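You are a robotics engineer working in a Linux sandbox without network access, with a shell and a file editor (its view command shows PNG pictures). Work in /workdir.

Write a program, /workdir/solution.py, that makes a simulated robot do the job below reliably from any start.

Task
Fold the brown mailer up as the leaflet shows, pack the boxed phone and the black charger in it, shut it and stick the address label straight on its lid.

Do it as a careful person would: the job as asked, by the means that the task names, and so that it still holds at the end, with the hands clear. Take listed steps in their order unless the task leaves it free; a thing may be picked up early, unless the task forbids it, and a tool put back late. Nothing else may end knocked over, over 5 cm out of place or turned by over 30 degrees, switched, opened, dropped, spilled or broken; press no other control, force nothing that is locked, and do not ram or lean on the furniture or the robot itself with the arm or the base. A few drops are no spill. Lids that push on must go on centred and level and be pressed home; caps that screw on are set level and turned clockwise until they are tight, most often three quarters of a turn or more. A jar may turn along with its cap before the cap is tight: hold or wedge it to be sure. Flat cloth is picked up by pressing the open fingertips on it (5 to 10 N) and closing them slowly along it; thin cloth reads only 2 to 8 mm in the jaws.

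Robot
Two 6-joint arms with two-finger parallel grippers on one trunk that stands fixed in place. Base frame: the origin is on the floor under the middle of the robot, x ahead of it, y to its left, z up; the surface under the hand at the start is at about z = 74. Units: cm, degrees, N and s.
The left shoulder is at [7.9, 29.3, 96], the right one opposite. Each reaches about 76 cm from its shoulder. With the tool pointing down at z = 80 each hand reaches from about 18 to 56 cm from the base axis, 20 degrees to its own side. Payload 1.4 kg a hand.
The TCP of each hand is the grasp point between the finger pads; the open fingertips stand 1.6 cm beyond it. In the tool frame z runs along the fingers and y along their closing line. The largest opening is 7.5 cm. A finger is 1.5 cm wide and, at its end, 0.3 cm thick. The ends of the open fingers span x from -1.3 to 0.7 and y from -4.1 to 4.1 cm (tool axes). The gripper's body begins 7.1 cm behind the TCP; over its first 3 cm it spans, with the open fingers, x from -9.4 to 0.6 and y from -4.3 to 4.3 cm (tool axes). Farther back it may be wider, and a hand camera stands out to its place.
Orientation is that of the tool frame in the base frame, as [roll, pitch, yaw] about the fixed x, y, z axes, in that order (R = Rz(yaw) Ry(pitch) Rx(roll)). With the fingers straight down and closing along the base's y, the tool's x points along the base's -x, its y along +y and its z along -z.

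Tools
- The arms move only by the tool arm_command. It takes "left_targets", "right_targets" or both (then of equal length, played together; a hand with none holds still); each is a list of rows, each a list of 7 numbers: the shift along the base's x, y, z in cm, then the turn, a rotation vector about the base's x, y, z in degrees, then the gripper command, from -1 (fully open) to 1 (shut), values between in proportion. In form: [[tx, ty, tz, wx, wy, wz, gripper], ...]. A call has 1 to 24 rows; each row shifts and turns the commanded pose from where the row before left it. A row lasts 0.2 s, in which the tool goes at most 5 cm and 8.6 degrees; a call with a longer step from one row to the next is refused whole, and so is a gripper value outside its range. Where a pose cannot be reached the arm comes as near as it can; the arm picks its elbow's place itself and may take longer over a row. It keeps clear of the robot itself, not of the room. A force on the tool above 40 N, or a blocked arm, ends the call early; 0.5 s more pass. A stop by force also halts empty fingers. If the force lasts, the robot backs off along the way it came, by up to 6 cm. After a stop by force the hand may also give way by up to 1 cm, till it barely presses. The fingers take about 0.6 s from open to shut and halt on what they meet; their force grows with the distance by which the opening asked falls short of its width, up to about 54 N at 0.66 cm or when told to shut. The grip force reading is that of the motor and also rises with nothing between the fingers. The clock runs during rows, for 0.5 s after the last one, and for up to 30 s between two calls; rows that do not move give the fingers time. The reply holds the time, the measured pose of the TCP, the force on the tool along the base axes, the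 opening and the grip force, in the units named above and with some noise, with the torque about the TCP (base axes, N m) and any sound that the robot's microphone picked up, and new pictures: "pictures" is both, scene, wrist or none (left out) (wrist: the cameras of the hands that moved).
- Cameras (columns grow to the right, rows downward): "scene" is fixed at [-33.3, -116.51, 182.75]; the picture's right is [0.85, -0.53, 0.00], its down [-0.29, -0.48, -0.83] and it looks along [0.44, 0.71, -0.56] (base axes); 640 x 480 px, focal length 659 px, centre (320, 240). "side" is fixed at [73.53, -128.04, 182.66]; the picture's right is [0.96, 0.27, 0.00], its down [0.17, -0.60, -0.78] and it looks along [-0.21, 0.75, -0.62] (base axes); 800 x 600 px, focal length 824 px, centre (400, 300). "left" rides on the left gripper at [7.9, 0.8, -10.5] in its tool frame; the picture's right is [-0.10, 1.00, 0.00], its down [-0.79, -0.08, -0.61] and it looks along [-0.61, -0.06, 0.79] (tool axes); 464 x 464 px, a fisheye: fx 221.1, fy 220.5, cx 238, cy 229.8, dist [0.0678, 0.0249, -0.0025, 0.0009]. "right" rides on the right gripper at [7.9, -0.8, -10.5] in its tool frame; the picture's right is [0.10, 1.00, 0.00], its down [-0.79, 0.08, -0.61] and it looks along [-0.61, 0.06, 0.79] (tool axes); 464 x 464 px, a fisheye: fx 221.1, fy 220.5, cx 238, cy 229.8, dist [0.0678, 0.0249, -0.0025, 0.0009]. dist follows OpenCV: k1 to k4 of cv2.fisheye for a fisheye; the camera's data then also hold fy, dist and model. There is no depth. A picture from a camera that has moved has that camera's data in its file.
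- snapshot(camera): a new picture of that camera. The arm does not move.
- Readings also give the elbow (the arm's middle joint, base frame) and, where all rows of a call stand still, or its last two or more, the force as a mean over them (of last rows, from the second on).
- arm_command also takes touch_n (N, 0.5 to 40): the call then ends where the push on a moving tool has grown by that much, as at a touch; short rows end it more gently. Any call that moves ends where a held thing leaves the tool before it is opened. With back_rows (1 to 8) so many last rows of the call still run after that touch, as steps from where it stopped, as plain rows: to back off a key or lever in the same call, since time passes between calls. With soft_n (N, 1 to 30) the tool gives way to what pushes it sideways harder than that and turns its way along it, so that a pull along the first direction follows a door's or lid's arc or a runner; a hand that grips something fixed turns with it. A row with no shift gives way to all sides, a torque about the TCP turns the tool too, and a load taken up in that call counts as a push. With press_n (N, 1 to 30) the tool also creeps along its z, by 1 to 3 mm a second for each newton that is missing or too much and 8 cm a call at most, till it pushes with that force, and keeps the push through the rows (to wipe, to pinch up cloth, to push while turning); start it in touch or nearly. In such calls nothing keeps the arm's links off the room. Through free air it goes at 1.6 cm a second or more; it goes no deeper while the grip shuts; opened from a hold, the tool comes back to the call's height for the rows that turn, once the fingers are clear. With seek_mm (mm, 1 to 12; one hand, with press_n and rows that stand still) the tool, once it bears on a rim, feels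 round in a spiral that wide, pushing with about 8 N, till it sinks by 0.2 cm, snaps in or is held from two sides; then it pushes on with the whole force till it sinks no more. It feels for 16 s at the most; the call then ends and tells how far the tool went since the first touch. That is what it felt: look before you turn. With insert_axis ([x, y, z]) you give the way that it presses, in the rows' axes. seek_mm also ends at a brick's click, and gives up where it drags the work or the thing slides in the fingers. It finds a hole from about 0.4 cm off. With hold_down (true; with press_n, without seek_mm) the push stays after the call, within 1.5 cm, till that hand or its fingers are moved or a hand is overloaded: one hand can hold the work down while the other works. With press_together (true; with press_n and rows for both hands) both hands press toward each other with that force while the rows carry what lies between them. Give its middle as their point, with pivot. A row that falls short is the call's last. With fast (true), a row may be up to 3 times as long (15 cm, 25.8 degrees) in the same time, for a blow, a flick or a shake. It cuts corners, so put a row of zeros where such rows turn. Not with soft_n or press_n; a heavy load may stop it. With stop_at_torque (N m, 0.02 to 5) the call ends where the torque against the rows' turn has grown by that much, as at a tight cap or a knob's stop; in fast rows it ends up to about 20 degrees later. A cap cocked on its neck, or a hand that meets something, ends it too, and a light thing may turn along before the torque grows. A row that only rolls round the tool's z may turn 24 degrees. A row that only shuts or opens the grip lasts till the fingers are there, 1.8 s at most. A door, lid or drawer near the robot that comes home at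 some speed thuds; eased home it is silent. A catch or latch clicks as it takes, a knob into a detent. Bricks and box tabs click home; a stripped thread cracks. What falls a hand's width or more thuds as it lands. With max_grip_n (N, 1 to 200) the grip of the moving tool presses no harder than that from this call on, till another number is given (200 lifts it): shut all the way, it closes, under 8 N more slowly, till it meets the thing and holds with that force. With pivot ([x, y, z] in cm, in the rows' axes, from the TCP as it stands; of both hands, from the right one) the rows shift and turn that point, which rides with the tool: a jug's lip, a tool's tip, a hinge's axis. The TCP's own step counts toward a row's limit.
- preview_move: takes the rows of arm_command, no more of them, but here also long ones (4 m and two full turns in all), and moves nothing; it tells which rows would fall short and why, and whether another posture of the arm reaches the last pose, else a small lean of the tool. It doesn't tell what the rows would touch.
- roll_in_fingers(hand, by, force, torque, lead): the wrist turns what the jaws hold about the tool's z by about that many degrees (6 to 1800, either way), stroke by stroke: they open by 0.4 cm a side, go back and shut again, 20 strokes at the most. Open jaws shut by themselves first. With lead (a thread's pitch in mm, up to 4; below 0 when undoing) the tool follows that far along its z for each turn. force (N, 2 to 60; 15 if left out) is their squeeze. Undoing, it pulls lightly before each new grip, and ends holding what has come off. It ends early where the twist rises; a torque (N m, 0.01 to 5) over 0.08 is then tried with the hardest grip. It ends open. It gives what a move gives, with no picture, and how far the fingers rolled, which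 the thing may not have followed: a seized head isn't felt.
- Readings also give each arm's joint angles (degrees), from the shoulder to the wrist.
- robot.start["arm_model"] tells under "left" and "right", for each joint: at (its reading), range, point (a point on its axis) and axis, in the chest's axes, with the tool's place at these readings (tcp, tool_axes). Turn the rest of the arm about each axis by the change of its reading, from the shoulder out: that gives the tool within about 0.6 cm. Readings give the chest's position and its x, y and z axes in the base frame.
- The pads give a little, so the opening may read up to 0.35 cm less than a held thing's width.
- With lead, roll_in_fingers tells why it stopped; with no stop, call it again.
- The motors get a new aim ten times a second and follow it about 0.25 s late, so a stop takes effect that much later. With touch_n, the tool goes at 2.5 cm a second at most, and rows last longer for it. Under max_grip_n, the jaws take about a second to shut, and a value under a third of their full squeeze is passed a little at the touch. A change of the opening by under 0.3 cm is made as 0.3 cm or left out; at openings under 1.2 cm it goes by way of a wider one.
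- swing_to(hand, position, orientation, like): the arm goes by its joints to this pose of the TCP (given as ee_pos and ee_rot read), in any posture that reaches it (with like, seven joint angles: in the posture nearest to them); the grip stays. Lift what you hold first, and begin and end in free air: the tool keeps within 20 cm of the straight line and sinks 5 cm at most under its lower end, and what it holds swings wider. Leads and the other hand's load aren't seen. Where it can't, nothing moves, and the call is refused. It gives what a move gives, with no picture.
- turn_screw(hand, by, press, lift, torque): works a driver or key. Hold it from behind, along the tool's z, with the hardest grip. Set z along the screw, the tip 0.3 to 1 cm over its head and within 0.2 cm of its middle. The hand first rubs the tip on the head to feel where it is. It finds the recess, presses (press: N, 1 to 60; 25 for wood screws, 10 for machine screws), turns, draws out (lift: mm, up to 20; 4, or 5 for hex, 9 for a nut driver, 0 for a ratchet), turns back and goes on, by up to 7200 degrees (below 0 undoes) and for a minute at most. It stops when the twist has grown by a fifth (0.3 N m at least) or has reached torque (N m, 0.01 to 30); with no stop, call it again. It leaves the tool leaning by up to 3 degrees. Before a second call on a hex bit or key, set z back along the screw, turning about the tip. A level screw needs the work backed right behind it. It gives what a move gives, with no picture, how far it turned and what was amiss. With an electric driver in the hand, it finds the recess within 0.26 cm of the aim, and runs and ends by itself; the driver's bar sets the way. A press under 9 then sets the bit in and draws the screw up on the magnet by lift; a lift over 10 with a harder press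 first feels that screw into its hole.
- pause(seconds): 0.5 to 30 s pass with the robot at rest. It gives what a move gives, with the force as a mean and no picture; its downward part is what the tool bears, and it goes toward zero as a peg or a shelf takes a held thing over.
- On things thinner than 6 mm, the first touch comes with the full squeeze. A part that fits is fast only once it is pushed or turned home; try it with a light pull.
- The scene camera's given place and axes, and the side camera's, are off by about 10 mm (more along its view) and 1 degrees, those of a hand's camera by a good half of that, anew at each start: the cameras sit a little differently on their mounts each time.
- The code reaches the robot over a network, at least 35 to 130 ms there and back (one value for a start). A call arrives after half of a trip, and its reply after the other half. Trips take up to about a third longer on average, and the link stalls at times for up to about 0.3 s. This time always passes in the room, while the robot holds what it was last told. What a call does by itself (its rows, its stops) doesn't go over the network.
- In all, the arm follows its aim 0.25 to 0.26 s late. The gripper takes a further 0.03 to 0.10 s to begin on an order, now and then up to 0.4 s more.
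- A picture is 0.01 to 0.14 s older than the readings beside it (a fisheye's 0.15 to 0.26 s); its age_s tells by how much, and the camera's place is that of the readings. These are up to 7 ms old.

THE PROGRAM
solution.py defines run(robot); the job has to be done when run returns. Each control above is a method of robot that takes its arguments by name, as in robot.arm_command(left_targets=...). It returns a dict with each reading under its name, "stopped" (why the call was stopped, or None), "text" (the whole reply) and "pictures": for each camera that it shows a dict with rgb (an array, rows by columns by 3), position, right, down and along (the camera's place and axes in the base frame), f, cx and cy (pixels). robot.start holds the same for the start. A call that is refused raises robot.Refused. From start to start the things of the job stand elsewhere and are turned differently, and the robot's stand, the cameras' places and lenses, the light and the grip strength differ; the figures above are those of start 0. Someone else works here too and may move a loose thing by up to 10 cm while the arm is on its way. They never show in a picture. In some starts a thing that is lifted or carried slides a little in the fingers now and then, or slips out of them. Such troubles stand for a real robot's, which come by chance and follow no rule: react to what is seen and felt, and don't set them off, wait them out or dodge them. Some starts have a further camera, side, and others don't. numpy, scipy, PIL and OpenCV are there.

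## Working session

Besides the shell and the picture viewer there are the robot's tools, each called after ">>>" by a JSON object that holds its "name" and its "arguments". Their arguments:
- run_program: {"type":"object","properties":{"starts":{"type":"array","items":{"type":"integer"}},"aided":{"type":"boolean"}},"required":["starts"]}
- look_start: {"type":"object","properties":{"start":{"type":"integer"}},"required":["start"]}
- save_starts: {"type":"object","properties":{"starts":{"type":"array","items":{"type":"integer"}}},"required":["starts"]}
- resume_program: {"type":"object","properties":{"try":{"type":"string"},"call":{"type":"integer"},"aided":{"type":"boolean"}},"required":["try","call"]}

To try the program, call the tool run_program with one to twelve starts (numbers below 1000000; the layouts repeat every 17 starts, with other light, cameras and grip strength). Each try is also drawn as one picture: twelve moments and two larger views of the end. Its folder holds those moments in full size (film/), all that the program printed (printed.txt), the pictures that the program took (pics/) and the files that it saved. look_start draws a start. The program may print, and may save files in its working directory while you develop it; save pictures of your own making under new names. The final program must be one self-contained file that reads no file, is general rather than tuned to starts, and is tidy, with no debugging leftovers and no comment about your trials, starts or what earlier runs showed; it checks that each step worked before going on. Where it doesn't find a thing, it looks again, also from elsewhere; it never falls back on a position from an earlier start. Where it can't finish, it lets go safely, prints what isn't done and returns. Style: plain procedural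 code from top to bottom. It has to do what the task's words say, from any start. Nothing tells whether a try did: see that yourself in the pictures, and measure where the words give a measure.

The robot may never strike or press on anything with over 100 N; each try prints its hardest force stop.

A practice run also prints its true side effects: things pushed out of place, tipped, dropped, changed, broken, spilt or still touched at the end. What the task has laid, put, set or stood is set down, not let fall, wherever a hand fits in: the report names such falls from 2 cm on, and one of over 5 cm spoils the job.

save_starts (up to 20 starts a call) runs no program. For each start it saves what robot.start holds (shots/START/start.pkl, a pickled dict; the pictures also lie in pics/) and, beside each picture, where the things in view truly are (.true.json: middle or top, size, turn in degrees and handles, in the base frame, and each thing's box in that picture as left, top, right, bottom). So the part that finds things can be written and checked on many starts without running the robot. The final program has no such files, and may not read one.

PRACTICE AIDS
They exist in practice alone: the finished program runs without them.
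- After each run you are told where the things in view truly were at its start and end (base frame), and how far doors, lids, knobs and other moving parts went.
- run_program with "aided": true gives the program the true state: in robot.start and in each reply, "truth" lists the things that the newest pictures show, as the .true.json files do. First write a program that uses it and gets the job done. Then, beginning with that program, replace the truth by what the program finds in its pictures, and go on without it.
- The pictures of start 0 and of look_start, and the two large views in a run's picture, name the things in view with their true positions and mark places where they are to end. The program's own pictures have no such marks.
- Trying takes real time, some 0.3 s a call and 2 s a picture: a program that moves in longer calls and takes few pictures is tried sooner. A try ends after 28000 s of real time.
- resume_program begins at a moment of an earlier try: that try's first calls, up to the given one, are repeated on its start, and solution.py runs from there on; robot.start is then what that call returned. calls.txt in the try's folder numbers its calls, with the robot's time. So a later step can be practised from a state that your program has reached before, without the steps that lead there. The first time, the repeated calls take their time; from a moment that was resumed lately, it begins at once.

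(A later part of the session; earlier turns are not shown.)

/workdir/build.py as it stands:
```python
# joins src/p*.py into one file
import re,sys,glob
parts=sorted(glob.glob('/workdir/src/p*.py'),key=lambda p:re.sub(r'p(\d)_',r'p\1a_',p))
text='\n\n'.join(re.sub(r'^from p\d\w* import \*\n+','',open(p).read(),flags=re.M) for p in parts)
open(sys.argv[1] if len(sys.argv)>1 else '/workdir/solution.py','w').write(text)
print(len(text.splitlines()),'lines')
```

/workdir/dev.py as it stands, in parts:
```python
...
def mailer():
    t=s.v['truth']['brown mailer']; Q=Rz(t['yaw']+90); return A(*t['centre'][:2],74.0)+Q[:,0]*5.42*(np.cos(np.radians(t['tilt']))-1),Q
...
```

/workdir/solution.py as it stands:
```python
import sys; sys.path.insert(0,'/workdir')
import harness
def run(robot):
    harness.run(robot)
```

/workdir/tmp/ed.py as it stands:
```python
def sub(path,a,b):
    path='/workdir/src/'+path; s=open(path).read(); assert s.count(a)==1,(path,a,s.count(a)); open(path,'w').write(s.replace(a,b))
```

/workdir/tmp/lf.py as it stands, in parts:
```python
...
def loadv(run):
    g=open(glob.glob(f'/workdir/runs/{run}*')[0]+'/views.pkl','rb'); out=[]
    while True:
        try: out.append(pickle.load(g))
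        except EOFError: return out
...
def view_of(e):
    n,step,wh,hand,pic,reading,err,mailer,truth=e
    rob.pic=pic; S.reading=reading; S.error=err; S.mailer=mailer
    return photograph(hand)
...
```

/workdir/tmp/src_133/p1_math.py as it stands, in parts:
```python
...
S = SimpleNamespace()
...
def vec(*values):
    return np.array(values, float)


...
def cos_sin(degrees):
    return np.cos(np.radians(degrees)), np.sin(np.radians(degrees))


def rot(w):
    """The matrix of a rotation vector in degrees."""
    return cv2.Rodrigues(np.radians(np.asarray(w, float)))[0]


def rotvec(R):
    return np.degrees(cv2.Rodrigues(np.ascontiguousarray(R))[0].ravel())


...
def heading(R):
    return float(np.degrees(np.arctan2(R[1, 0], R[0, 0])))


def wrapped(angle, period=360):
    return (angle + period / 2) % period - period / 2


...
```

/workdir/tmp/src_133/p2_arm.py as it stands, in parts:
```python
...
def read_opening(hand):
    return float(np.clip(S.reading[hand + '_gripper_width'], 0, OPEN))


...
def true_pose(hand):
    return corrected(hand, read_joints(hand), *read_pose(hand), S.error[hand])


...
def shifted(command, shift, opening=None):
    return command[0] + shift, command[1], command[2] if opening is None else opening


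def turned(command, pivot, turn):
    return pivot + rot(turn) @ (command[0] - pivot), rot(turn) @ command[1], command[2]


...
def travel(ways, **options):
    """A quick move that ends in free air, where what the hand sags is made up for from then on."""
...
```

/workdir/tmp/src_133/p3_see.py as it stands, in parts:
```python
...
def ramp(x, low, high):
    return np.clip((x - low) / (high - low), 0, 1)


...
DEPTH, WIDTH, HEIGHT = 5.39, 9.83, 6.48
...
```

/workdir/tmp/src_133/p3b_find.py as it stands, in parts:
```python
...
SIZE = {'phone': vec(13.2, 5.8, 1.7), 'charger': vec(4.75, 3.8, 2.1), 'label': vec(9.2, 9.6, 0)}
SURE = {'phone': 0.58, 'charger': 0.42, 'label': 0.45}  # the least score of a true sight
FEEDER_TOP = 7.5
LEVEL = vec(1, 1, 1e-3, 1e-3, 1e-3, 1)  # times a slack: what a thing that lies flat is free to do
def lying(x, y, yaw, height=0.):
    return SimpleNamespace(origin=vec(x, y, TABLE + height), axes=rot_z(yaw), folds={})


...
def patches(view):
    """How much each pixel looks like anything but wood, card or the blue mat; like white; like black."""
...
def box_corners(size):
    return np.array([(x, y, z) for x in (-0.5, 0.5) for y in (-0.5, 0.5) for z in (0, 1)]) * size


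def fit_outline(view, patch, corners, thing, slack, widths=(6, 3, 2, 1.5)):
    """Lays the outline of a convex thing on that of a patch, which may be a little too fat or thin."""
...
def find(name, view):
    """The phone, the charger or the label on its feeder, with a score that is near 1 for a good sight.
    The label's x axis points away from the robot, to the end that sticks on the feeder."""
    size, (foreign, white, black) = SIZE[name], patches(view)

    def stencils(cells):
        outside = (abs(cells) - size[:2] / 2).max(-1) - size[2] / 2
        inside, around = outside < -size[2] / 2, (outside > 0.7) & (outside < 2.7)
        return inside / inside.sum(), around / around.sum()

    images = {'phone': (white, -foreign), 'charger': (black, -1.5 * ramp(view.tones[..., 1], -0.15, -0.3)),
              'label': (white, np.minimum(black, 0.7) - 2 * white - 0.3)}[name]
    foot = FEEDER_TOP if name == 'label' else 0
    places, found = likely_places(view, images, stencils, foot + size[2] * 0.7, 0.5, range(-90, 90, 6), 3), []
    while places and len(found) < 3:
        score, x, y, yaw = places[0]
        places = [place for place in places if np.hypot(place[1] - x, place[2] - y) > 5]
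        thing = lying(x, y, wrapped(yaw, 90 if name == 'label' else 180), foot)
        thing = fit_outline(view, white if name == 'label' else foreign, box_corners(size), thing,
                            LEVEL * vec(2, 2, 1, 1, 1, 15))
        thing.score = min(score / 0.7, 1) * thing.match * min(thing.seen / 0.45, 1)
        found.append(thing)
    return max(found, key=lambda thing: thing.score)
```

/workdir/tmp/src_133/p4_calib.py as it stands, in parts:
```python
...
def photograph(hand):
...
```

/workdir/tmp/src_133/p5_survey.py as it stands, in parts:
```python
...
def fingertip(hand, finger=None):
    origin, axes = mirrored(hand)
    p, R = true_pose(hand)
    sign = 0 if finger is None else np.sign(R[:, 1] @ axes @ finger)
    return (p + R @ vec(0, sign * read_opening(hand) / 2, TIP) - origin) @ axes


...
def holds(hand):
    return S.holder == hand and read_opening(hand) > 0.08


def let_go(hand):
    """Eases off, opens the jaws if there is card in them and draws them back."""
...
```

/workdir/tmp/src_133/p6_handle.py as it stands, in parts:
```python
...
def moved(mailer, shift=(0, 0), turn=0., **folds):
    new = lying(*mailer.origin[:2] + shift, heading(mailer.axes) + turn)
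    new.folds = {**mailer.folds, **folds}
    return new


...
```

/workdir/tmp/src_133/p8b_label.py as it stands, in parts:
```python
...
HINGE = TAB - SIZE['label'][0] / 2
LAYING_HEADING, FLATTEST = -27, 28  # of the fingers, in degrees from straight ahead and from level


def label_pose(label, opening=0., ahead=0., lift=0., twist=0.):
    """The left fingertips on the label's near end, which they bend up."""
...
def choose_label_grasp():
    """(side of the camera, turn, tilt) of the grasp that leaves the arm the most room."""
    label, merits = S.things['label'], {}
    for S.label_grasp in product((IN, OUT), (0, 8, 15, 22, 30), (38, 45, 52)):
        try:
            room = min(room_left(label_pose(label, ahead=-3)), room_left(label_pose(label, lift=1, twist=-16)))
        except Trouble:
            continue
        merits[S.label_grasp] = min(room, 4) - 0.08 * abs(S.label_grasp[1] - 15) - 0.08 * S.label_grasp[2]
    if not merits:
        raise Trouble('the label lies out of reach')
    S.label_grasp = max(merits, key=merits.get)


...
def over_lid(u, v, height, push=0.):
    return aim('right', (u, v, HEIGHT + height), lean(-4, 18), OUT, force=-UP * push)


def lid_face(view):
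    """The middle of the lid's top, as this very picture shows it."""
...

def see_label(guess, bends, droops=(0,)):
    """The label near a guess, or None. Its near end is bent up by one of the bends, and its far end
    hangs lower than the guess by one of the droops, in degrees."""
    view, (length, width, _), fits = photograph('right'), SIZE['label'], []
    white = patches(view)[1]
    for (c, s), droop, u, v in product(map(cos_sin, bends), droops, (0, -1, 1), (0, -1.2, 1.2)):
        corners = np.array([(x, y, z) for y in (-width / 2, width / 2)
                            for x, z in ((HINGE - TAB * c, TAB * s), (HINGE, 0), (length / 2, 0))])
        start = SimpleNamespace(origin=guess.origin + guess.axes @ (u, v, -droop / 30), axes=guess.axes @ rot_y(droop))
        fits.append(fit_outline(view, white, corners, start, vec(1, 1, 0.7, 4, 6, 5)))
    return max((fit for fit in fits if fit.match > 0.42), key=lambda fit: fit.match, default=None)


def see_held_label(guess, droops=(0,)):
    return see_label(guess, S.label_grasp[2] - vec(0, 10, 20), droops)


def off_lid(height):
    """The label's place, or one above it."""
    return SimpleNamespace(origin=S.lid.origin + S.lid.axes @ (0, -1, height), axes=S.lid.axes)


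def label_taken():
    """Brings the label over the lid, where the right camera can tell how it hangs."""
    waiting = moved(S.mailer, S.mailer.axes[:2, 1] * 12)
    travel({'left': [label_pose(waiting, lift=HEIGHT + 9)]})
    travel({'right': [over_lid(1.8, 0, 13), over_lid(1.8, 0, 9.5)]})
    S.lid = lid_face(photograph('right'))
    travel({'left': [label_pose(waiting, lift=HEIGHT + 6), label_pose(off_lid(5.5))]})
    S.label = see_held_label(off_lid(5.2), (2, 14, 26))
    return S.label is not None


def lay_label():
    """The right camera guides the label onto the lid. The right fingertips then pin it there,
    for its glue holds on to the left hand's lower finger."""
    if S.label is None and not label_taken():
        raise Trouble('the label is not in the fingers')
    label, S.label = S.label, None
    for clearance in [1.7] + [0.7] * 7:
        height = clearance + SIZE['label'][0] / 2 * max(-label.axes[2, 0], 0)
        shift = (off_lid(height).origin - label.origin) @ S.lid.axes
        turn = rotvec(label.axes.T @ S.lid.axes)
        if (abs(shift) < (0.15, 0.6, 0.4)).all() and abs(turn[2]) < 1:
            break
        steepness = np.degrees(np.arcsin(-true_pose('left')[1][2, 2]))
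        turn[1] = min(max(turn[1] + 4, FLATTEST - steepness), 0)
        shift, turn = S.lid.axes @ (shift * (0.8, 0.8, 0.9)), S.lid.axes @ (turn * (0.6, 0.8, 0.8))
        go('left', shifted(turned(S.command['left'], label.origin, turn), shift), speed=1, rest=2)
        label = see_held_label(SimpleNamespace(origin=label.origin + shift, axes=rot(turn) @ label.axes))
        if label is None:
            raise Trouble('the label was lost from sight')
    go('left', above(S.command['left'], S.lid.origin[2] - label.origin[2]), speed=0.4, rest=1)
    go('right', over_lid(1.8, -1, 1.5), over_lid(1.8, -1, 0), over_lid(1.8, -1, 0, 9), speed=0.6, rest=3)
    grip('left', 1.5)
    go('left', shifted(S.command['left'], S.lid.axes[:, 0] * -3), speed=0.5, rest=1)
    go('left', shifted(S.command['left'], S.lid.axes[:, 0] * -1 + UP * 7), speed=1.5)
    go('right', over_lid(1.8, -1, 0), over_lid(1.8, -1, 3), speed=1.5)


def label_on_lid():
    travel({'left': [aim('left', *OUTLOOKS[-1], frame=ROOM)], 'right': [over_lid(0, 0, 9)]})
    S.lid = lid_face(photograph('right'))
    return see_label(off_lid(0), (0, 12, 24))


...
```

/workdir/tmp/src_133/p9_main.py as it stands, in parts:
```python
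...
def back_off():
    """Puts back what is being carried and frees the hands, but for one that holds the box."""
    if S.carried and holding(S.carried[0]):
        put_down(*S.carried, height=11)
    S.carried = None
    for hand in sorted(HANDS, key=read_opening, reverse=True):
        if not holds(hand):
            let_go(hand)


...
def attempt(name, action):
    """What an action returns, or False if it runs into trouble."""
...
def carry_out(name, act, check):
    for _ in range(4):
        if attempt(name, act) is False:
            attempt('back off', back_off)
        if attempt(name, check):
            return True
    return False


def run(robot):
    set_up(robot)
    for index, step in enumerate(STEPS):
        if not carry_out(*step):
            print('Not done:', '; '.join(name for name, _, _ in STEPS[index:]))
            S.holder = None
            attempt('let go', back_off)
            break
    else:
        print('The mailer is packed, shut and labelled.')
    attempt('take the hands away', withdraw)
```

View /workdir/tmp/a.png

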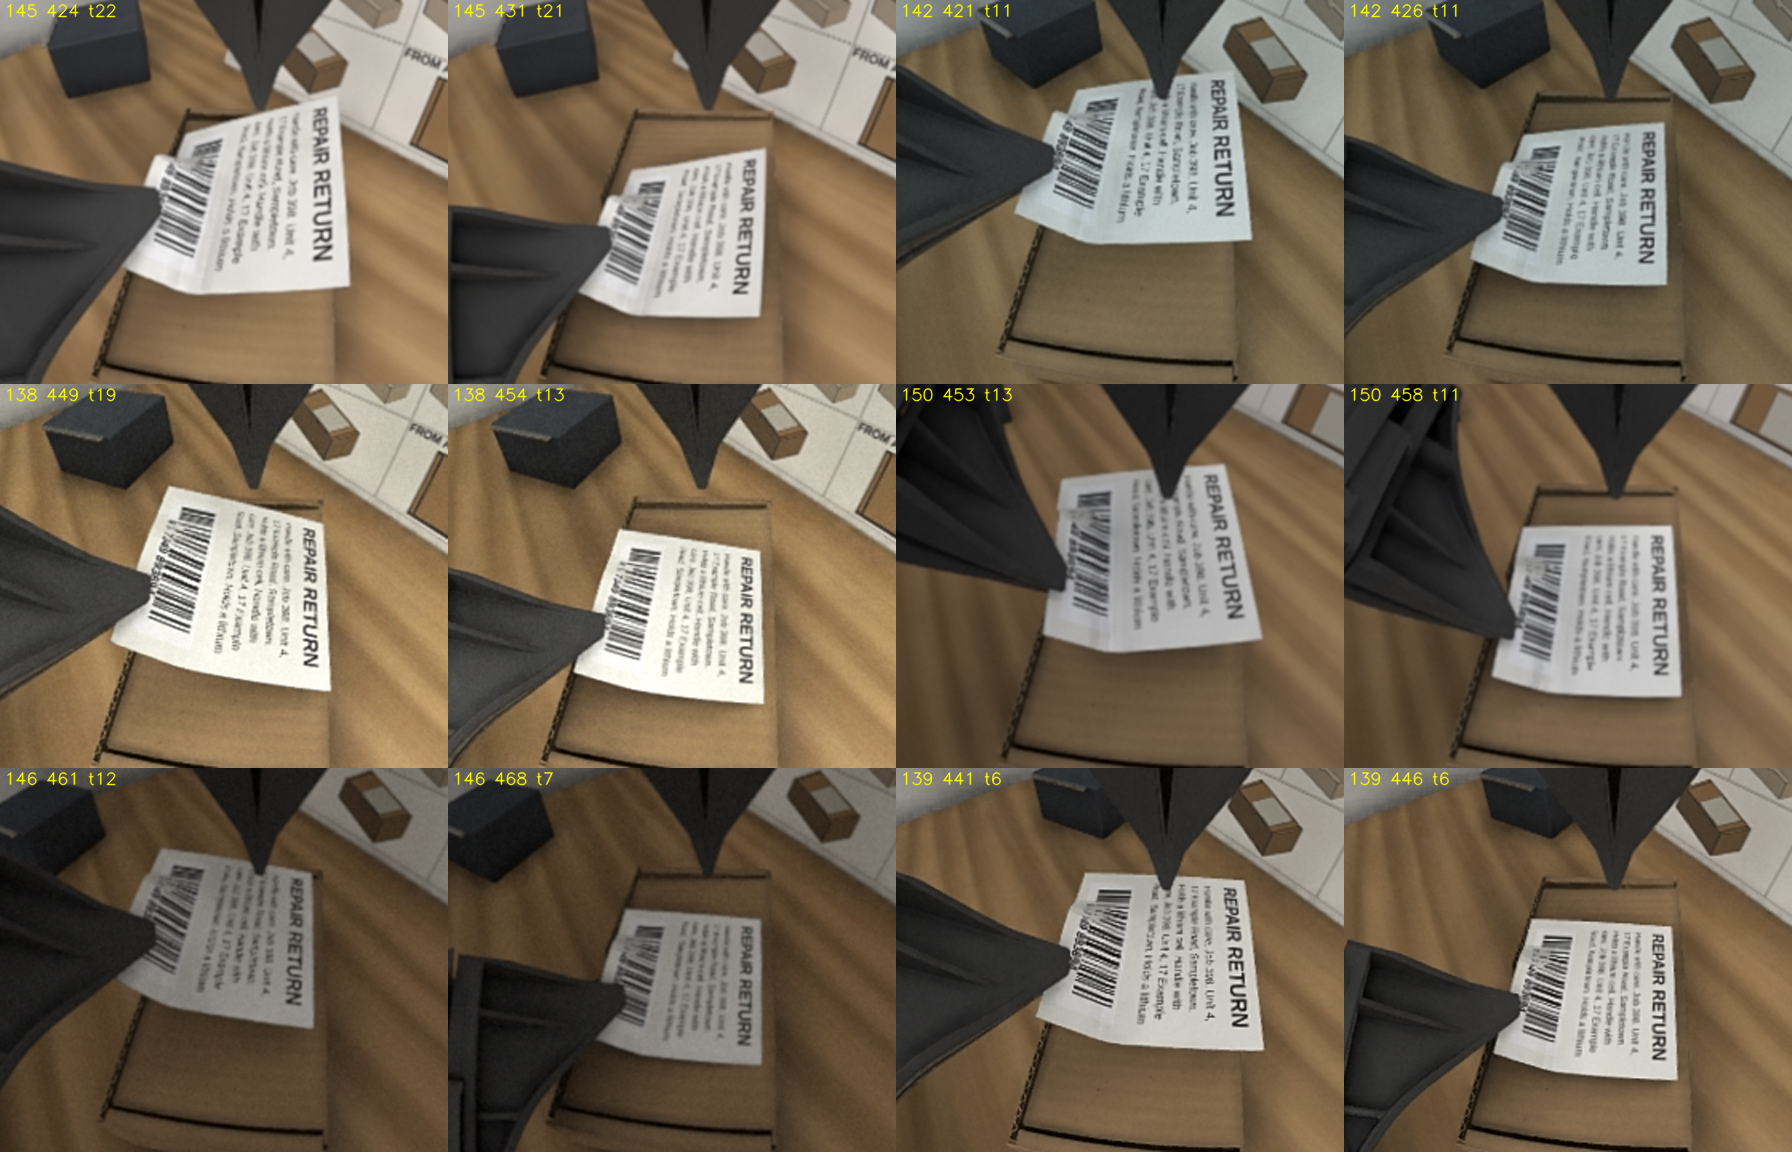

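```bash
cd /workdir/tmp; cat > e1.py <<'EOF'
from ed import sub
sub('p3b_find.py','''    images = {'phone': (white, -foreign), 'charger': (black, -1.5 * ramp(view.tones[..., 1], -0.15, -0.3)),
              'label': (white, np.minimum(black, 0.7) - 2 * white - 0.3)}[name]
''','''    unshaded = ramp(view.tones[..., 1], -0.15, -0.3)
    images, outlines, turns = {
        'phone': ((white, -foreign), (foreign,), (0,)),
        'charger': ((black, -unshaded * (0.45 + black)), (foreign, foreign * unshaded), range(0, 180, 30)),
        'label': ((white, np.minimum(black, 0.7) - 2 * white - 0.3), (white,), (0,))}[name]
''')
sub('p3b_find.py','''        thing = lying(x, y, wrapped(yaw, 90 if name == 'label' else 180), foot)
        thing = fit_outline(view, white if name == 'label' else foreign, box_corners(size), thing,
                            LEVEL * vec(2, 2, 1, 1, 1, 15))
''','''        guesses = [lying(x, y, wrapped(yaw + turn, 90 if name == 'label' else 180), foot) for turn in turns]
        thing = max((fit_outline(view, patch, box_corners(size), guess, LEVEL * vec(2, 2, 1, 1, 1, 15))
                     for patch, guess in product(outlines, guesses)), key=lambda fit: fit.match)
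''')
sub('p8b_label.py','''def see_label(guess, bends, droops=(0,)):
    """The label near a guess, or None. Its near end is bent up by one of the bends, and its far end
    hangs lower than the guess by one of the droops, in degrees."""
    view, (length, width, _), fits = photograph('right'), SIZE['label'], []
    white = patches(view)[1]
    for (c, s), droop, u, v in product(map(cos_sin, bends), droops, (0, -1, 1), (0, -1.2, 1.2)):
''','''def see_label(guess, rise_of_tab, droops=(0,)):
    """The label near a guess, or None. Its near end rises at about the given angle, and its far end
    hangs lower than the guess by one of the droops, in degrees."""
    view, (length, width, _), fits = photograph('right'), SIZE['label'], []
    white = patches(view)[1]
    for droop, more, u, v in product(droops, (-10, 0, 10), (0, -1, 1), (0, -1.2, 1.2)):
        c, s = cos_sin(rise_of_tab + more - slope(guess.axes[:, 0]) - droop)
''')
sub('p8b_label.py','''def see_held_label(guess, droops=(0,)):
    return see_label(guess, S.label_grasp[2] - vec(0, 10, 20), droops)
''','''def finger_slope():
    return slope(true_pose('left')[1][:, 2])
''')
sub('p1_math.py','''def wrapped(''','''def slope(direction):
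    """By how many degrees a direction points below the level."""
    return float(np.degrees(np.arcsin(-direction[2])))


def wrapped(''')
sub('p8b_label.py','''    waiting = moved(S.mailer, S.mailer.axes[:2, 1] * 12)
    travel({'left': [label_pose(waiting, lift=HEIGHT + 9)]})
    travel({'right': [over_lid(1.8, 0, 13), over_lid(1.8, 0, 9.5)]})
    S.lid = lid_face(photograph('right'))
    travel({'left': [label_pose(waiting, lift=HEIGHT + 6), label_pose(off_lid(5.5))]})
    S.label = see_held_label(off_lid(5.2), (2, 14, 26))
''','''    S.label_grasp = *S.label_grasp[:2], min(LABEL_TILTS)
    waiting = moved(S.mailer, S.mailer.axes[:2, 1] * 12)
    travel({'left': [label_pose(waiting, lift=HEIGHT + 9)]})
    travel({'right': [over_lid(1.8, 0, 13), over_lid(1.8, 0, 10.5)]})
    S.lid = lid_face(photograph('right'))
    travel({'left': [label_pose(waiting, lift=HEIGHT + 7.5), label_pose(off_lid(6.7))]})
    S.label = see_label(off_lid(6.3), finger_slope(), range(-15, 56, 14))
''')
sub('p8b_label.py','''(0, 8, 15, 22, 30), (38, 45, 52)):''','''(0, 8, 15, 22, 30), LABEL_TILTS):''')
sub('p8b_label.py','''LAYING_HEADING, FLATTEST = -27, 28  # of the fingers, in degrees from straight ahead and from level
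''','''LAYING_HEADING, FLATTEST = -27, 28  # of the fingers, in degrees from straight ahead and from level
LABEL_TILTS = (38, 45, 52)
''')
sub('p8b_label.py','''    for clearance in [1.7] + [0.7] * 7:
        height = clearance + SIZE['label'][0] / 2 * max(-label.axes[2, 0], 0)
        shift = (off_lid(height).origin - label.origin) @ S.lid.axes
        turn = rotvec(label.axes.T @ S.lid.axes)
        if (abs(shift) < (0.15, 0.6, 0.4)).all() and abs(turn[2]) < 1:
            break
        steepness = np.degrees(np.arcsin(-true_pose('left')[1][2, 2]))
        turn[1] = min(max(turn[1] + 4, FLATTEST - steepness), 0)
        shift, turn = S.lid.axes @ (shift * (0.8, 0.8, 0.9)), S.lid.axes @ (turn * (0.6, 0.8, 0.8))
        go('left', shifted(turned(S.command['left'], label.origin, turn), shift), speed=1, rest=2)
        label = see_held_label(SimpleNamespace(origin=label.origin + shift, axes=rot(turn) @ label.axes))
''','''    for _ in range(10):
        height = (label.origin - S.lid.origin) @ S.lid.axes[:, 2]
        if height > 1.3:
            height = np.clip(height - 1.1, 0.7, 1.7 + SIZE['label'][0] / 2 * max(-label.axes[2, 0], 0))
        shift = (off_lid(height).origin - label.origin) @ S.lid.axes
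        turn = rotvec(label.axes.T @ S.lid.axes)
        if (abs(shift) < (0.15, 0.6, 0.4)).all() and abs(turn[2]) < 1:
            break
        turn[1] = min(max(turn[1] + 4, FLATTEST - finger_slope()), 0)
        shift, turn = S.lid.axes @ (shift * (0.8, 0.8, 0.9)), S.lid.axes @ (turn * (0.6, 0.8, 0.8))
        go('left', shifted(turned(S.command['left'], label.origin, turn), shift), speed=1, rest=2)
        expected = SimpleNamespace(origin=label.origin + shift, axes=rot(turn) @ label.axes)
        label = see_label(expected, finger_slope(), (0, -10))
''')
sub('p8b_label.py','''    return see_label(off_lid(0), (0, 12, 24))''','''    return see_label(off_lid(0), 11)''')
EOF
python e1.py; cat > fr2.py <<'EOF'
from lf import *
import time,p3b_find
N={'charger':'black charger'}
for run in sys.argv[1:]:
  out={n:[] for n in N}
  vs=loadv(run); err=vs[-1][6]
  for k,e in enumerate(vs):
    names=[]
    if e[1]=='find the things' and 4<=k<10: names=list(N); e=e[:6]+(err,)+e[7:]
    elif ('spot' in e[2] or 'pick' in e[2]) and e[3]=='right': names=['charger']
    if not names: continue
    v=view_of(e)
    for n in names:
        t=find(n,v); T=e[-1].get(N[n])
        d=np.linalg.norm(t.origin[:2]-T['centre'][:2]); a=abs(wrapped(heading(t.axes)-T['yaw'],180))
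        out[n].append(('' if d<3.5 else '!')+f'{t.score:.2f}'[1:]+(f'a{a:.0f}' if d<3.5 and a>7 else ''))
  for n in N: print(run[-3:],*out[n][:22])
EOF
time python fr2.py $(cd ../runs; ls -d 133_*) > /tmp/o1 & python fr2.py $(cd ../runs; ls -d 124_*) > /tmp/o2; wait; cat /tmp/o1 /tmp/o2
```

```text
136 .51 .84 !.44 !.31 !.42 .80 .81 .76 .79 .59 .56 .73 .76 .81
137 .20a8 .45 !.32 .64 !.26 .36 .73 !.42 !.31 .72 .77 .75 .70 .72 .79
138 !.27 .79 !.33 !.37 !.40 .81 .85 .70 .81 .70 .78 .86 .64 !.38 .77 .81
139 .27 .66 !.20 .81 !.29 .72 .70 .83 .76 .50 .51 .80 .78 .83
140 .40 .76 !.24 .74 !.20 .75 .77 .77 .71 .62 .72 .75 .76 .75 .71 .78
141 !.36 .74 !.35 .91 !.32 .81 !.05 .64 .78 .74 !.41 !.24 .78 .83
142 .24a9 .70 !.29 .79 !.25 .74 .75 !.21 !.24 .79 .73 .81
145 .25 .70 !.39 .73 !.37 .70 .74 !.04 !.04 .48 .72 .82
146 !.38 .53 !.43 .70 !.37 .63 .70 .78 .71 .58 .70 .81
148 .58 .83 !.42 !.21 !.39 !.24 .84 .61 .63 .75 .60 .68 .67 .67 .77 .63 .68 .68 .68 .79 .62 .68
150 .37 .66 !.41 .70 !.40 .67 .78 .81 .80 !.13 .77 .43 .36 !.36 .77 .82
152 !.37 .67 !.36 .76 !.38 .67 .69 .84 .83 .66 .70 .79
110 .33 .73 !.26 .82 !.23 .80 .77 .78 .88 .61 .76 .79
113 .23 .33a88 .27a19 .62 !.24 .54 .80 !.12 .75 .49 .47 !.30 .73 .81
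114 .36 .84 !.41 !.15 !.39 .37 .84 .84 .85 .86 .84 .85 .84 .84 .83 .84 .86 .86
115 !.16 .70 !.22 !.31 !.30 .80 .71 !.36 !.35 !.20 .73 .78
117 .36 .49 .36 .51 .31a7 .44 .73 .82 .57 .69 .72 .60 .59 .72 .74 .79
119 .52 .84 !.45 !.29 !.42 .80 .81 .79 .76 .57 .56 .71 .74 .80
121 !.26 .66 !.32 !.40 !.35 .70 .84 .74 .84 .60 .78 .84
122 .28 .71 !.20 .78 !.29 .69 .68 .82 .77 .52
123 .44 .77 !.25 .77 !.23 .79 .78 .82 .80 .80 .76 !.18
125 .22a9 .72 !.31 .49a89 !.28 .72 .74 !.04
126 .48 .81 !.33 !.25 !.30 .71 .82 .81 .76 .64 .76 !.18 !.13 .67 .76 .79 .76 .78 .77 .79 .78 .79
133 .37 .61 !.41 .67 !.39 .64 .73 .77 .76 !.20 .75 .30 !.21 .42a89 .72 .78 .73 .80 .74 .80 .74 .80
real	1m18.028s
user	1m16.921s
sys	0m0.445s
```

```bash
cd /workdir/tmp; cat ls3.py; cat > e2.py <<'EOF'
from ed import sub
sub('p3b_find.py',"'charger': 0.42","'charger': 0.48")
sub('p9_main.py','''        if not holds(hand):
            let_go(hand)
''','''        if not holds(hand) and (read_opening(hand) > 0.08 or fingertip(hand)[2] < 18):
            attempt('let go', partial(let_go, hand))
''')
sub('p9_main.py',"attempt('let go', back_off)","attempt('back off', back_off)")
EOF
python e2.py
```

```text
import sys; sys.path[:0]=['/workdir','/workdir/tmp']
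from ls1 import *
patch('spot',lambda n,h:S.things[n]); 
def fnd(n,v): t=S.things[n]; t.score=1; return t
patch('find',fnd)
patch('lid_face',lambda v:SimpleNamespace(origin=S.mailer.origin+UP*6.6,axes=S.mailer.axes))
def sl(g,b,d=(0,)):
    g.match=g.seen=1
    if len(d)>1: g.axes=g.axes@rot_y(22)
    return g
patch('see_label',sl)
import p8b_label; p8b_label.print=lambda *a:None
for n,((x,y,yaw),wall) in enumerate(zip(LAB,WALL)):
    f=setup(38,(-10,2,-4)[n%3]); f.held=0; S.things={'label':lying(x,y,yaw,7.5)}; S.wood=table_grid(0,1.)[...,1]<=wall+1
    S.mailer.folds.update(lid=91,back=90,flap=88)
    try:
        for name,act,check in M.STEPS[19:]: act(); check()
    except Trouble as e: print(n,name,'TROUBLE',e)
    L=S.things['label']
    print(n,S.label_grasp,round(min(room_left(label_pose(L,ahead=-3)),room_left(label_pose(L,lift=1,twist=-16))),1),'; '.join(f'{k[0]} {k[1]} {v}' for k,v in W.items()))
```

```bash
cd /workdir/tmp; python ls3.py 2>&1 | cut -c1-250
```

```text
0 ((0, -1, 0), 15, 38) 0.7 label_pose:20 l lean 15.9
1 ((0, 1, 0), 15, 38) 11.5 label_pose:20 l lean 29.3
2 ((0, 1, 0), 15, 38) 8.0 label_pose:20 l lean 42.4
3 ((0, 1, 0), 15, 38) 12.9 label_pose:20 l lean 14.7
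4 ((0, 1, 0), 15, 38) 8.9 label_pose:20 l lean 1.8
5 ((0, 1, 0), 15, 38) 0.0 label_pose:20 l lean 9.2
6 ((0, 1, 0), 15, 38) 9.0 label_pose:20 l lean 9.2
7 ((0, 1, 0), 15, 38) 4.8 label_pose:20 l lean 12.1
8 ((0, -1, 0), 15, 38) 4.5 label_pose:20 l lean 10.7
9 ((0, -1, 0), 15, 38) 5.8 label_pose:20 l lean 13.1
10 ((0, 1, 0), 15, 38) 3.6 label_pose:20 l lean 35.6
11 ((0, -1, 0), 15, 38) 4.1 
12 ((0, -1, 0), 15, 38) 4.3 label_pose:20 l lean 8.5
13 ((0, 1, 0), 15, 38) 14.1 label_pose:20 l lean 8.1
14 ((0, -1, 0), 15, 38) 2.0 label_pose:20 l lean 14.6
15 ((0, 1, 0), 15, 38) 9.4 label_pose:20 l lean 11.9
16 ((0, -1, 0), 0, 38) 0.0 label_pose:20 l lean 14.0
```

```bash
cd /workdir; cp solution.py tmp/stub.py; python build.py; python -m pyflakes solution.py 2>&1 | head; awk 'length>125{print FILENAME":"FNR": "length}' solution.py; python -c "import ast;ast.parse(open('/workdir/solution.py').read())"; rm -rf tmp/src_134; cp -r src tmp/src_134; cp solution.py tmp/built_134.py
```

```text
1928 lines
python3.13: No module named pyflakes
solution.py:240: 133
solution.py:955: 142
solution.py:1587: 127
```

>>> {"name": "run_program", "arguments": {"starts": [153,154,155,157,160,161,164,165,166,167,168,169]}}

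```text
start 153: the program ran to its end; ended at 810 s after 461 calls; force stops 0; side effects: none; picture: runs/134_start153/film.png
truly, at the start (base frame, cm): brown mailer middle [36.8, 4.6, 74.1], turned -67.0 degrees; boxed phone middle [41.8, -31.6, 74.8], turned -22.0 degrees; brown mailer inside top [37.1, 4.8, 74.3], turned -67.0 degrees; black charger middle [25.6, -16.5, 75.0], turned -101.0 degrees; address label middle [35.1, 44.9, 81.5], turned -98.0 degrees; brown mailer right front ear middle [33.5, -9.6, 74.1], turned to -0.0 degrees (shut 90.0, open 0.0); brown mailer left outer wall middle [31.7, 16.7, 74.1], turned to -0.0 degrees (shut 90.0, open 0.0); brown mailer left wall top middle [30.3, 20.0, 74.1], turned to 0.0 degrees (shut 90.0, open 0.0); brown mailer right outer wall middle [41.8, -7.5, 74.1], turned to -0.0 degrees (shut 90.0, open 0.0); brown mailer right wall top middle [43.2, -10.8, 74.1], turned to 0.0 degrees (shut 90.0, open 0.0); brown mailer left front ear middle [24.3, 12.3, 74.1], turned to -0.0 degrees (shut 90.0, open 0.0); brown mailer left inner wall middle [29.0, 23.3, 74.1], turned to 0.0 degrees (shut 90.0, open 0.0); brown mailer right inner wall middle [44.6, -14.0, 74.1], turned to 0.0 degrees (shut 90.0, open 0.0); brown mailer front wall middle [28.8, 1.3, 74.1], turned to 0.0 degrees (shut 90.0, open 0.0); brown mailer left back ear middle [40.0, 18.9, 74.1], turned to 0.0 degrees (shut 90.0, open 0.0); brown mailer back wall middle [44.8, 8.0, 74.1], turned to -0.0 degrees (shut 90.0, open 0.0)
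truly, at the end (base frame, cm): brown mailer middle [43.8, 2.5, 74.1], turned -128.0 degrees; boxed phone middle [44.6, 2.2, 75.1], turned 52.0 degrees; brown mailer inside top [44.1, 2.3, 74.3], turned -128.0 degrees; black charger middle [42.9, 1.8, 77.0], turned -131.0 degrees; address label middle [43.2, 1.7, 80.6], turned -130.0 degrees; label feeder middle [38.7, 44.4, 77.7], turned -98.0 degrees; brown mailer left front ear middle [47.3, 11.9, 77.3], turned to 89.5 degrees (shut 90.0, open 0.0); brown mailer left wall top middle [49.7, 10.0, 80.7], turned to 81.0 degrees (shut 90.0, open 0.0); brown mailer right wall top middle [37.9, -4.9, 80.7], turned to 81.8 degrees (shut 90.0, open 0.0); brown mailer left outer wall middle [49.9, 10.2, 77.4], turned to 89.6 degrees (shut 90.0, open 0.0); brown mailer left lid wing middle [49.2, 9.2, 78.0], turned to 92.5 degrees (shut 90.0, open 0.0); brown mailer left inner wall middle [49.5, 9.7, 77.6], turned to 98.3 degrees (shut 90.0, open 0.0); brown mailer right back ear middle [40.2, -6.8, 77.2], turned to 89.5 degrees (shut 90.0, open 0.0); brown mailer front wall middle [39.5, 5.9, 77.4], turned to 89.3 degrees (shut 90.0, open 0.0); brown mailer tuck flap middle [39.8, 5.7, 77.3], turned to 88.1 degrees (shut 90.0, open 0.0); brown mailer right outer wall middle [37.7, -5.2, 77.4], turned to 89.6 degrees (shut 90.0, open 0.0)
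truly, parts that move: brown mailer right front ear turns from 90 (shut) to 0 (open) degrees: -0 at the start, -76.2 to 172 on the way, 89.5 at the end; brown mailer left outer wall turns from 90 (shut) to 0 (open) degrees: -0 at the start, -0.6 to 90.4 on the way, 89.6 at the end; brown mailer left wall top turns from 90 (shut) to 0 (open) degrees: 0 at the start, 0 to 98.9 on the way, 81 at the end; brown mailer right outer wall turns from 90 (shut) to 0 (open) degrees: -0 at the start, -0.9 to 90.4 on the way, 89.6 at the end; brown mailer right wall top turns from 90 (shut) to 0 (open) degrees: 0 at the start, -0.1 to 98.3 on the way, 81.8 at the end; brown mailer left front ear turns from 90 (shut) to 0 (open) degrees: -0 at the start, -76.2 to 172.1 on the way, 89.5 at the end; brown mailer left inner wall turns from 90 (shut) to 0 (open) degrees: 0 at the start, 0 to 107.7 on the way, 98.3 at the end; brown mailer right inner wall turns from 90 (shut) to 0 (open) degrees: 0 at the start, 0 to 106.8 on the way, 97.5 at the end
The mailer is packed, shut and labelled.

start 154: the program ran to its end; ended at 808 s after 456 calls; force stops 0; side effects: none; picture: runs/134_start154/film.png
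truly, at the start (base frame, cm): brown mailer middle [42.8, -1.6, 74.1], turned -113.0 degrees; boxed phone middle [70.6, -26.2, 74.8], turned -13.0 degrees; brown mailer inside top [43.2, -1.8, 74.3], turned -113.0 degrees; black charger middle [51.1, -29.2, 75.0], turned -120.0 degrees; address label middle [57.8, 30.5, 81.5], turned -52.0 degrees; brown mailer right inner wall middle [34.9, -20.2, 74.1], turned to 0.0 degrees (shut 90.0, open 0.0); brown mailer right wall top middle [36.2, -17.0, 74.1], turned to 0.0 degrees (shut 90.0, open 0.0); brown mailer right outer wall middle [37.7, -13.7, 74.1], turned to -0.0 degrees (shut 90.0, open 0.0); brown mailer left front ear middle [39.7, 12.7, 74.1], turned to -0.0 degrees (shut 90.0, open 0.0); brown mailer front wall middle [34.9, 1.8, 74.1], turned to 0.0 degrees (shut 90.0, open 0.0); brown mailer right front ear middle [30.3, -9.2, 74.1], turned to -0.0 degrees (shut 90.0, open 0.0); brown mailer right back ear middle [46.0, -15.9, 74.1], turned to 0.0 degrees (shut 90.0, open 0.0); brown mailer left outer wall middle [48.0, 10.4, 74.1], turned to -0.0 degrees (shut 90.0, open 0.0); brown mailer left wall top middle [49.4, 13.7, 74.1], turned to 0.0 degrees (shut 90.0, open 0.0); brown mailer left inner wall middle [50.8, 16.9, 74.1], turned to 0.0 degrees (shut 90.0, open 0.0); brown mailer right lid wing middle [54.2, -18.6, 74.1], turned to 0.0 degrees (shut 90.0, open 0.0)
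truly, at the end (base frame, cm): brown mailer middle [44.9, 1.5, 74.1], turned -130.0 degrees; boxed phone middle [45.8, 1.5, 75.1], turned 49.0 degrees; brown mailer inside top [45.2, 1.2, 74.3], turned -130.0 degrees; black charger middle [44.8, 1.2, 77.0], turned -131.0 degrees; address label middle [44.3, 0.8, 80.6], turned -129.0 degrees; brown mailer left front ear middle [48.7, 10.7, 77.3], turned to 89.5 degrees (shut 90.0, open 0.0); brown mailer left wall top middle [51.1, 8.7, 80.7], turned to 81.3 degrees (shut 90.0, open 0.0); label feeder middle [60.7, 32.7, 77.7], turned -52.0 degrees; brown mailer right wall top middle [38.7, -5.8, 80.7], turned to 81.4 degrees (shut 90.0, open 0.0); brown mailer front wall middle [40.7, 5.0, 77.4], turned to 89.3 degrees (shut 90.0, open 0.0); brown mailer right back ear middle [41.0, -7.7, 77.2], turned to 89.5 degrees (shut 90.0, open 0.0); brown mailer left outer wall middle [51.3, 9.0, 77.4], turned to 89.6 degrees (shut 90.0, open 0.0); brown mailer left lid wing middle [50.6, 7.9, 78.0], turned to 92.4 degrees (shut 90.0, open 0.0); brown mailer left inner wall middle [50.8, 8.4, 77.6], turned to 98.0 degrees (shut 90.0, open 0.0); brown mailer tuck flap middle [41.0, 4.8, 77.3], turned to 88.1 degrees (shut 90.0, open 0.0); brown mailer right outer wall middle [38.5, -6.0, 77.4], turned to 89.6 degrees (shut 90.0, open 0.0)
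truly, parts that move: brown mailer right inner wall turns from 90 (shut) to 0 (open) degrees: 0 at the start, 0 to 105.7 on the way, 97.9 at the end; brown mailer right wall top turns from 90 (shut) to 0 (open) degrees: 0 at the start, 0 to 98.4 on the way, 81.4 at the end; brown mailer right outer wall turns from 90 (shut) to 0 (open) degrees: -0 at the start, -0.3 to 90.4 on the way, 89.6 at the end; brown mailer left front ear turns from 90 (shut) to 0 (open) degrees: -0 at the start, -71.2 to 172 on the way, 89.5 at the end; brown mailer front wall turns from 90 (shut) to 0 (open) degrees: 0 at the start, 0 to 159.3 on the way, 89.3 at the end; brown mailer right front ear turns from 90 (shut) to 0 (open) degrees: -0 at the start, -71.2 to 172.1 on the way, 89.5 at the end; brown mailer right back ear turns from 90 (shut) to 0 (open) degrees: 0 at the start, 0 to 172 on the way, 89.5 at the end; brown mailer left outer wall turns from 90 (shut) to 0 (open) degrees: -0 at the start, -0 to 90.4 on the way, 89.6 at the end
The mailer is packed, shut and labelled.

start 155: the program ran to its end; ended at 815 s after 492 calls; force stops 0; side effects: none; picture: runs/134_start155/film.png
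truly, at the start (base frame, cm): brown mailer middle [29.8, 4.7, 74.1], turned -93.0 degrees; boxed phone middle [43.1, -32.0, 74.8], turned 93.0 degrees; brown mailer inside top [30.2, 4.7, 74.3], turned -93.0 degrees; black charger middle [24.7, -30.6, 75.0], turned 38.0 degrees; address label middle [39.6, 27.2, 81.5], turned -55.0 degrees; brown mailer right inner wall middle [28.8, -15.5, 74.1], turned to 0.0 degrees (shut 90.0, open 0.0); brown mailer right wall top middle [29.0, -12.0, 74.1], turned to 0.0 degrees (shut 90.0, open 0.0); brown mailer left outer wall middle [30.4, 17.8, 74.1], turned to -0.0 degrees (shut 90.0, open 0.0); brown mailer right outer wall middle [29.2, -8.4, 74.1], turned to -0.0 degrees (shut 90.0, open 0.0); brown mailer left wall top middle [30.5, 21.4, 74.1], turned to 0.0 degrees (shut 90.0, open 0.0); brown mailer left back ear middle [38.8, 16.2, 74.1], turned to 0.0 degrees (shut 90.0, open 0.0); brown mailer left front ear middle [21.8, 17.0, 74.1], turned to -0.0 degrees (shut 90.0, open 0.0); brown mailer back wall middle [38.4, 4.3, 74.1], turned to -0.0 degrees (shut 90.0, open 0.0); brown mailer right back ear middle [37.7, -7.6, 74.1], turned to 0.0 degrees (shut 90.0, open 0.0); brown mailer front wall middle [21.1, 5.1, 74.1], turned to 0.0 degrees (shut 90.0, open 0.0); brown mailer left inner wall middle [30.7, 24.9, 74.1], turned to 0.0 degrees (shut 90.0, open 0.0)
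truly, at the end (base frame, cm): brown mailer middle [43.3, -2.6, 74.1], turned -130.0 degrees; boxed phone middle [44.2, -2.4, 75.1], turned 50.0 degrees; brown mailer inside top [43.6, -2.9, 74.3], turned -130.0 degrees; black charger middle [44.2, -1.9, 77.0], turned 51.0 degrees; address label middle [42.5, -3.4, 80.6], turned -130.0 degrees; label feeder middle [42.6, 29.3, 77.7], turned -55.0 degrees; brown mailer right wall top middle [37.2, -9.9, 80.7], turned to 80.8 degrees (shut 90.0, open 0.0); brown mailer right back ear middle [39.5, -11.8, 77.2], turned to 89.5 degrees (shut 90.0, open 0.0); brown mailer right outer wall middle [37.0, -10.2, 77.4], turned to 89.6 degrees (shut 90.0, open 0.0); brown mailer right lid wing middle [37.9, -9.3, 78.0], turned to 92.1 degrees (shut 90.0, open 0.0); brown mailer right inner wall middle [37.4, -9.6, 77.6], turned to 98.5 degrees (shut 90.0, open 0.0); brown mailer right front ear middle [34.9, -7.9, 77.3], turned to 89.5 degrees (shut 90.0, open 0.0); brown mailer left front ear middle [47.1, 6.7, 77.3], turned to 89.5 degrees (shut 90.0, open 0.0); brown mailer left wall top middle [49.4, 4.7, 80.7], turned to 80.6 degrees (shut 90.0, open 0.0); brown mailer lid middle [43.3, -2.6, 80.4], turned to 91.5 degrees (shut 90.0, open 0.0); brown mailer back wall middle [47.4, -6.0, 77.4], turned to 91.1 degrees (shut 90.0, open 0.0)
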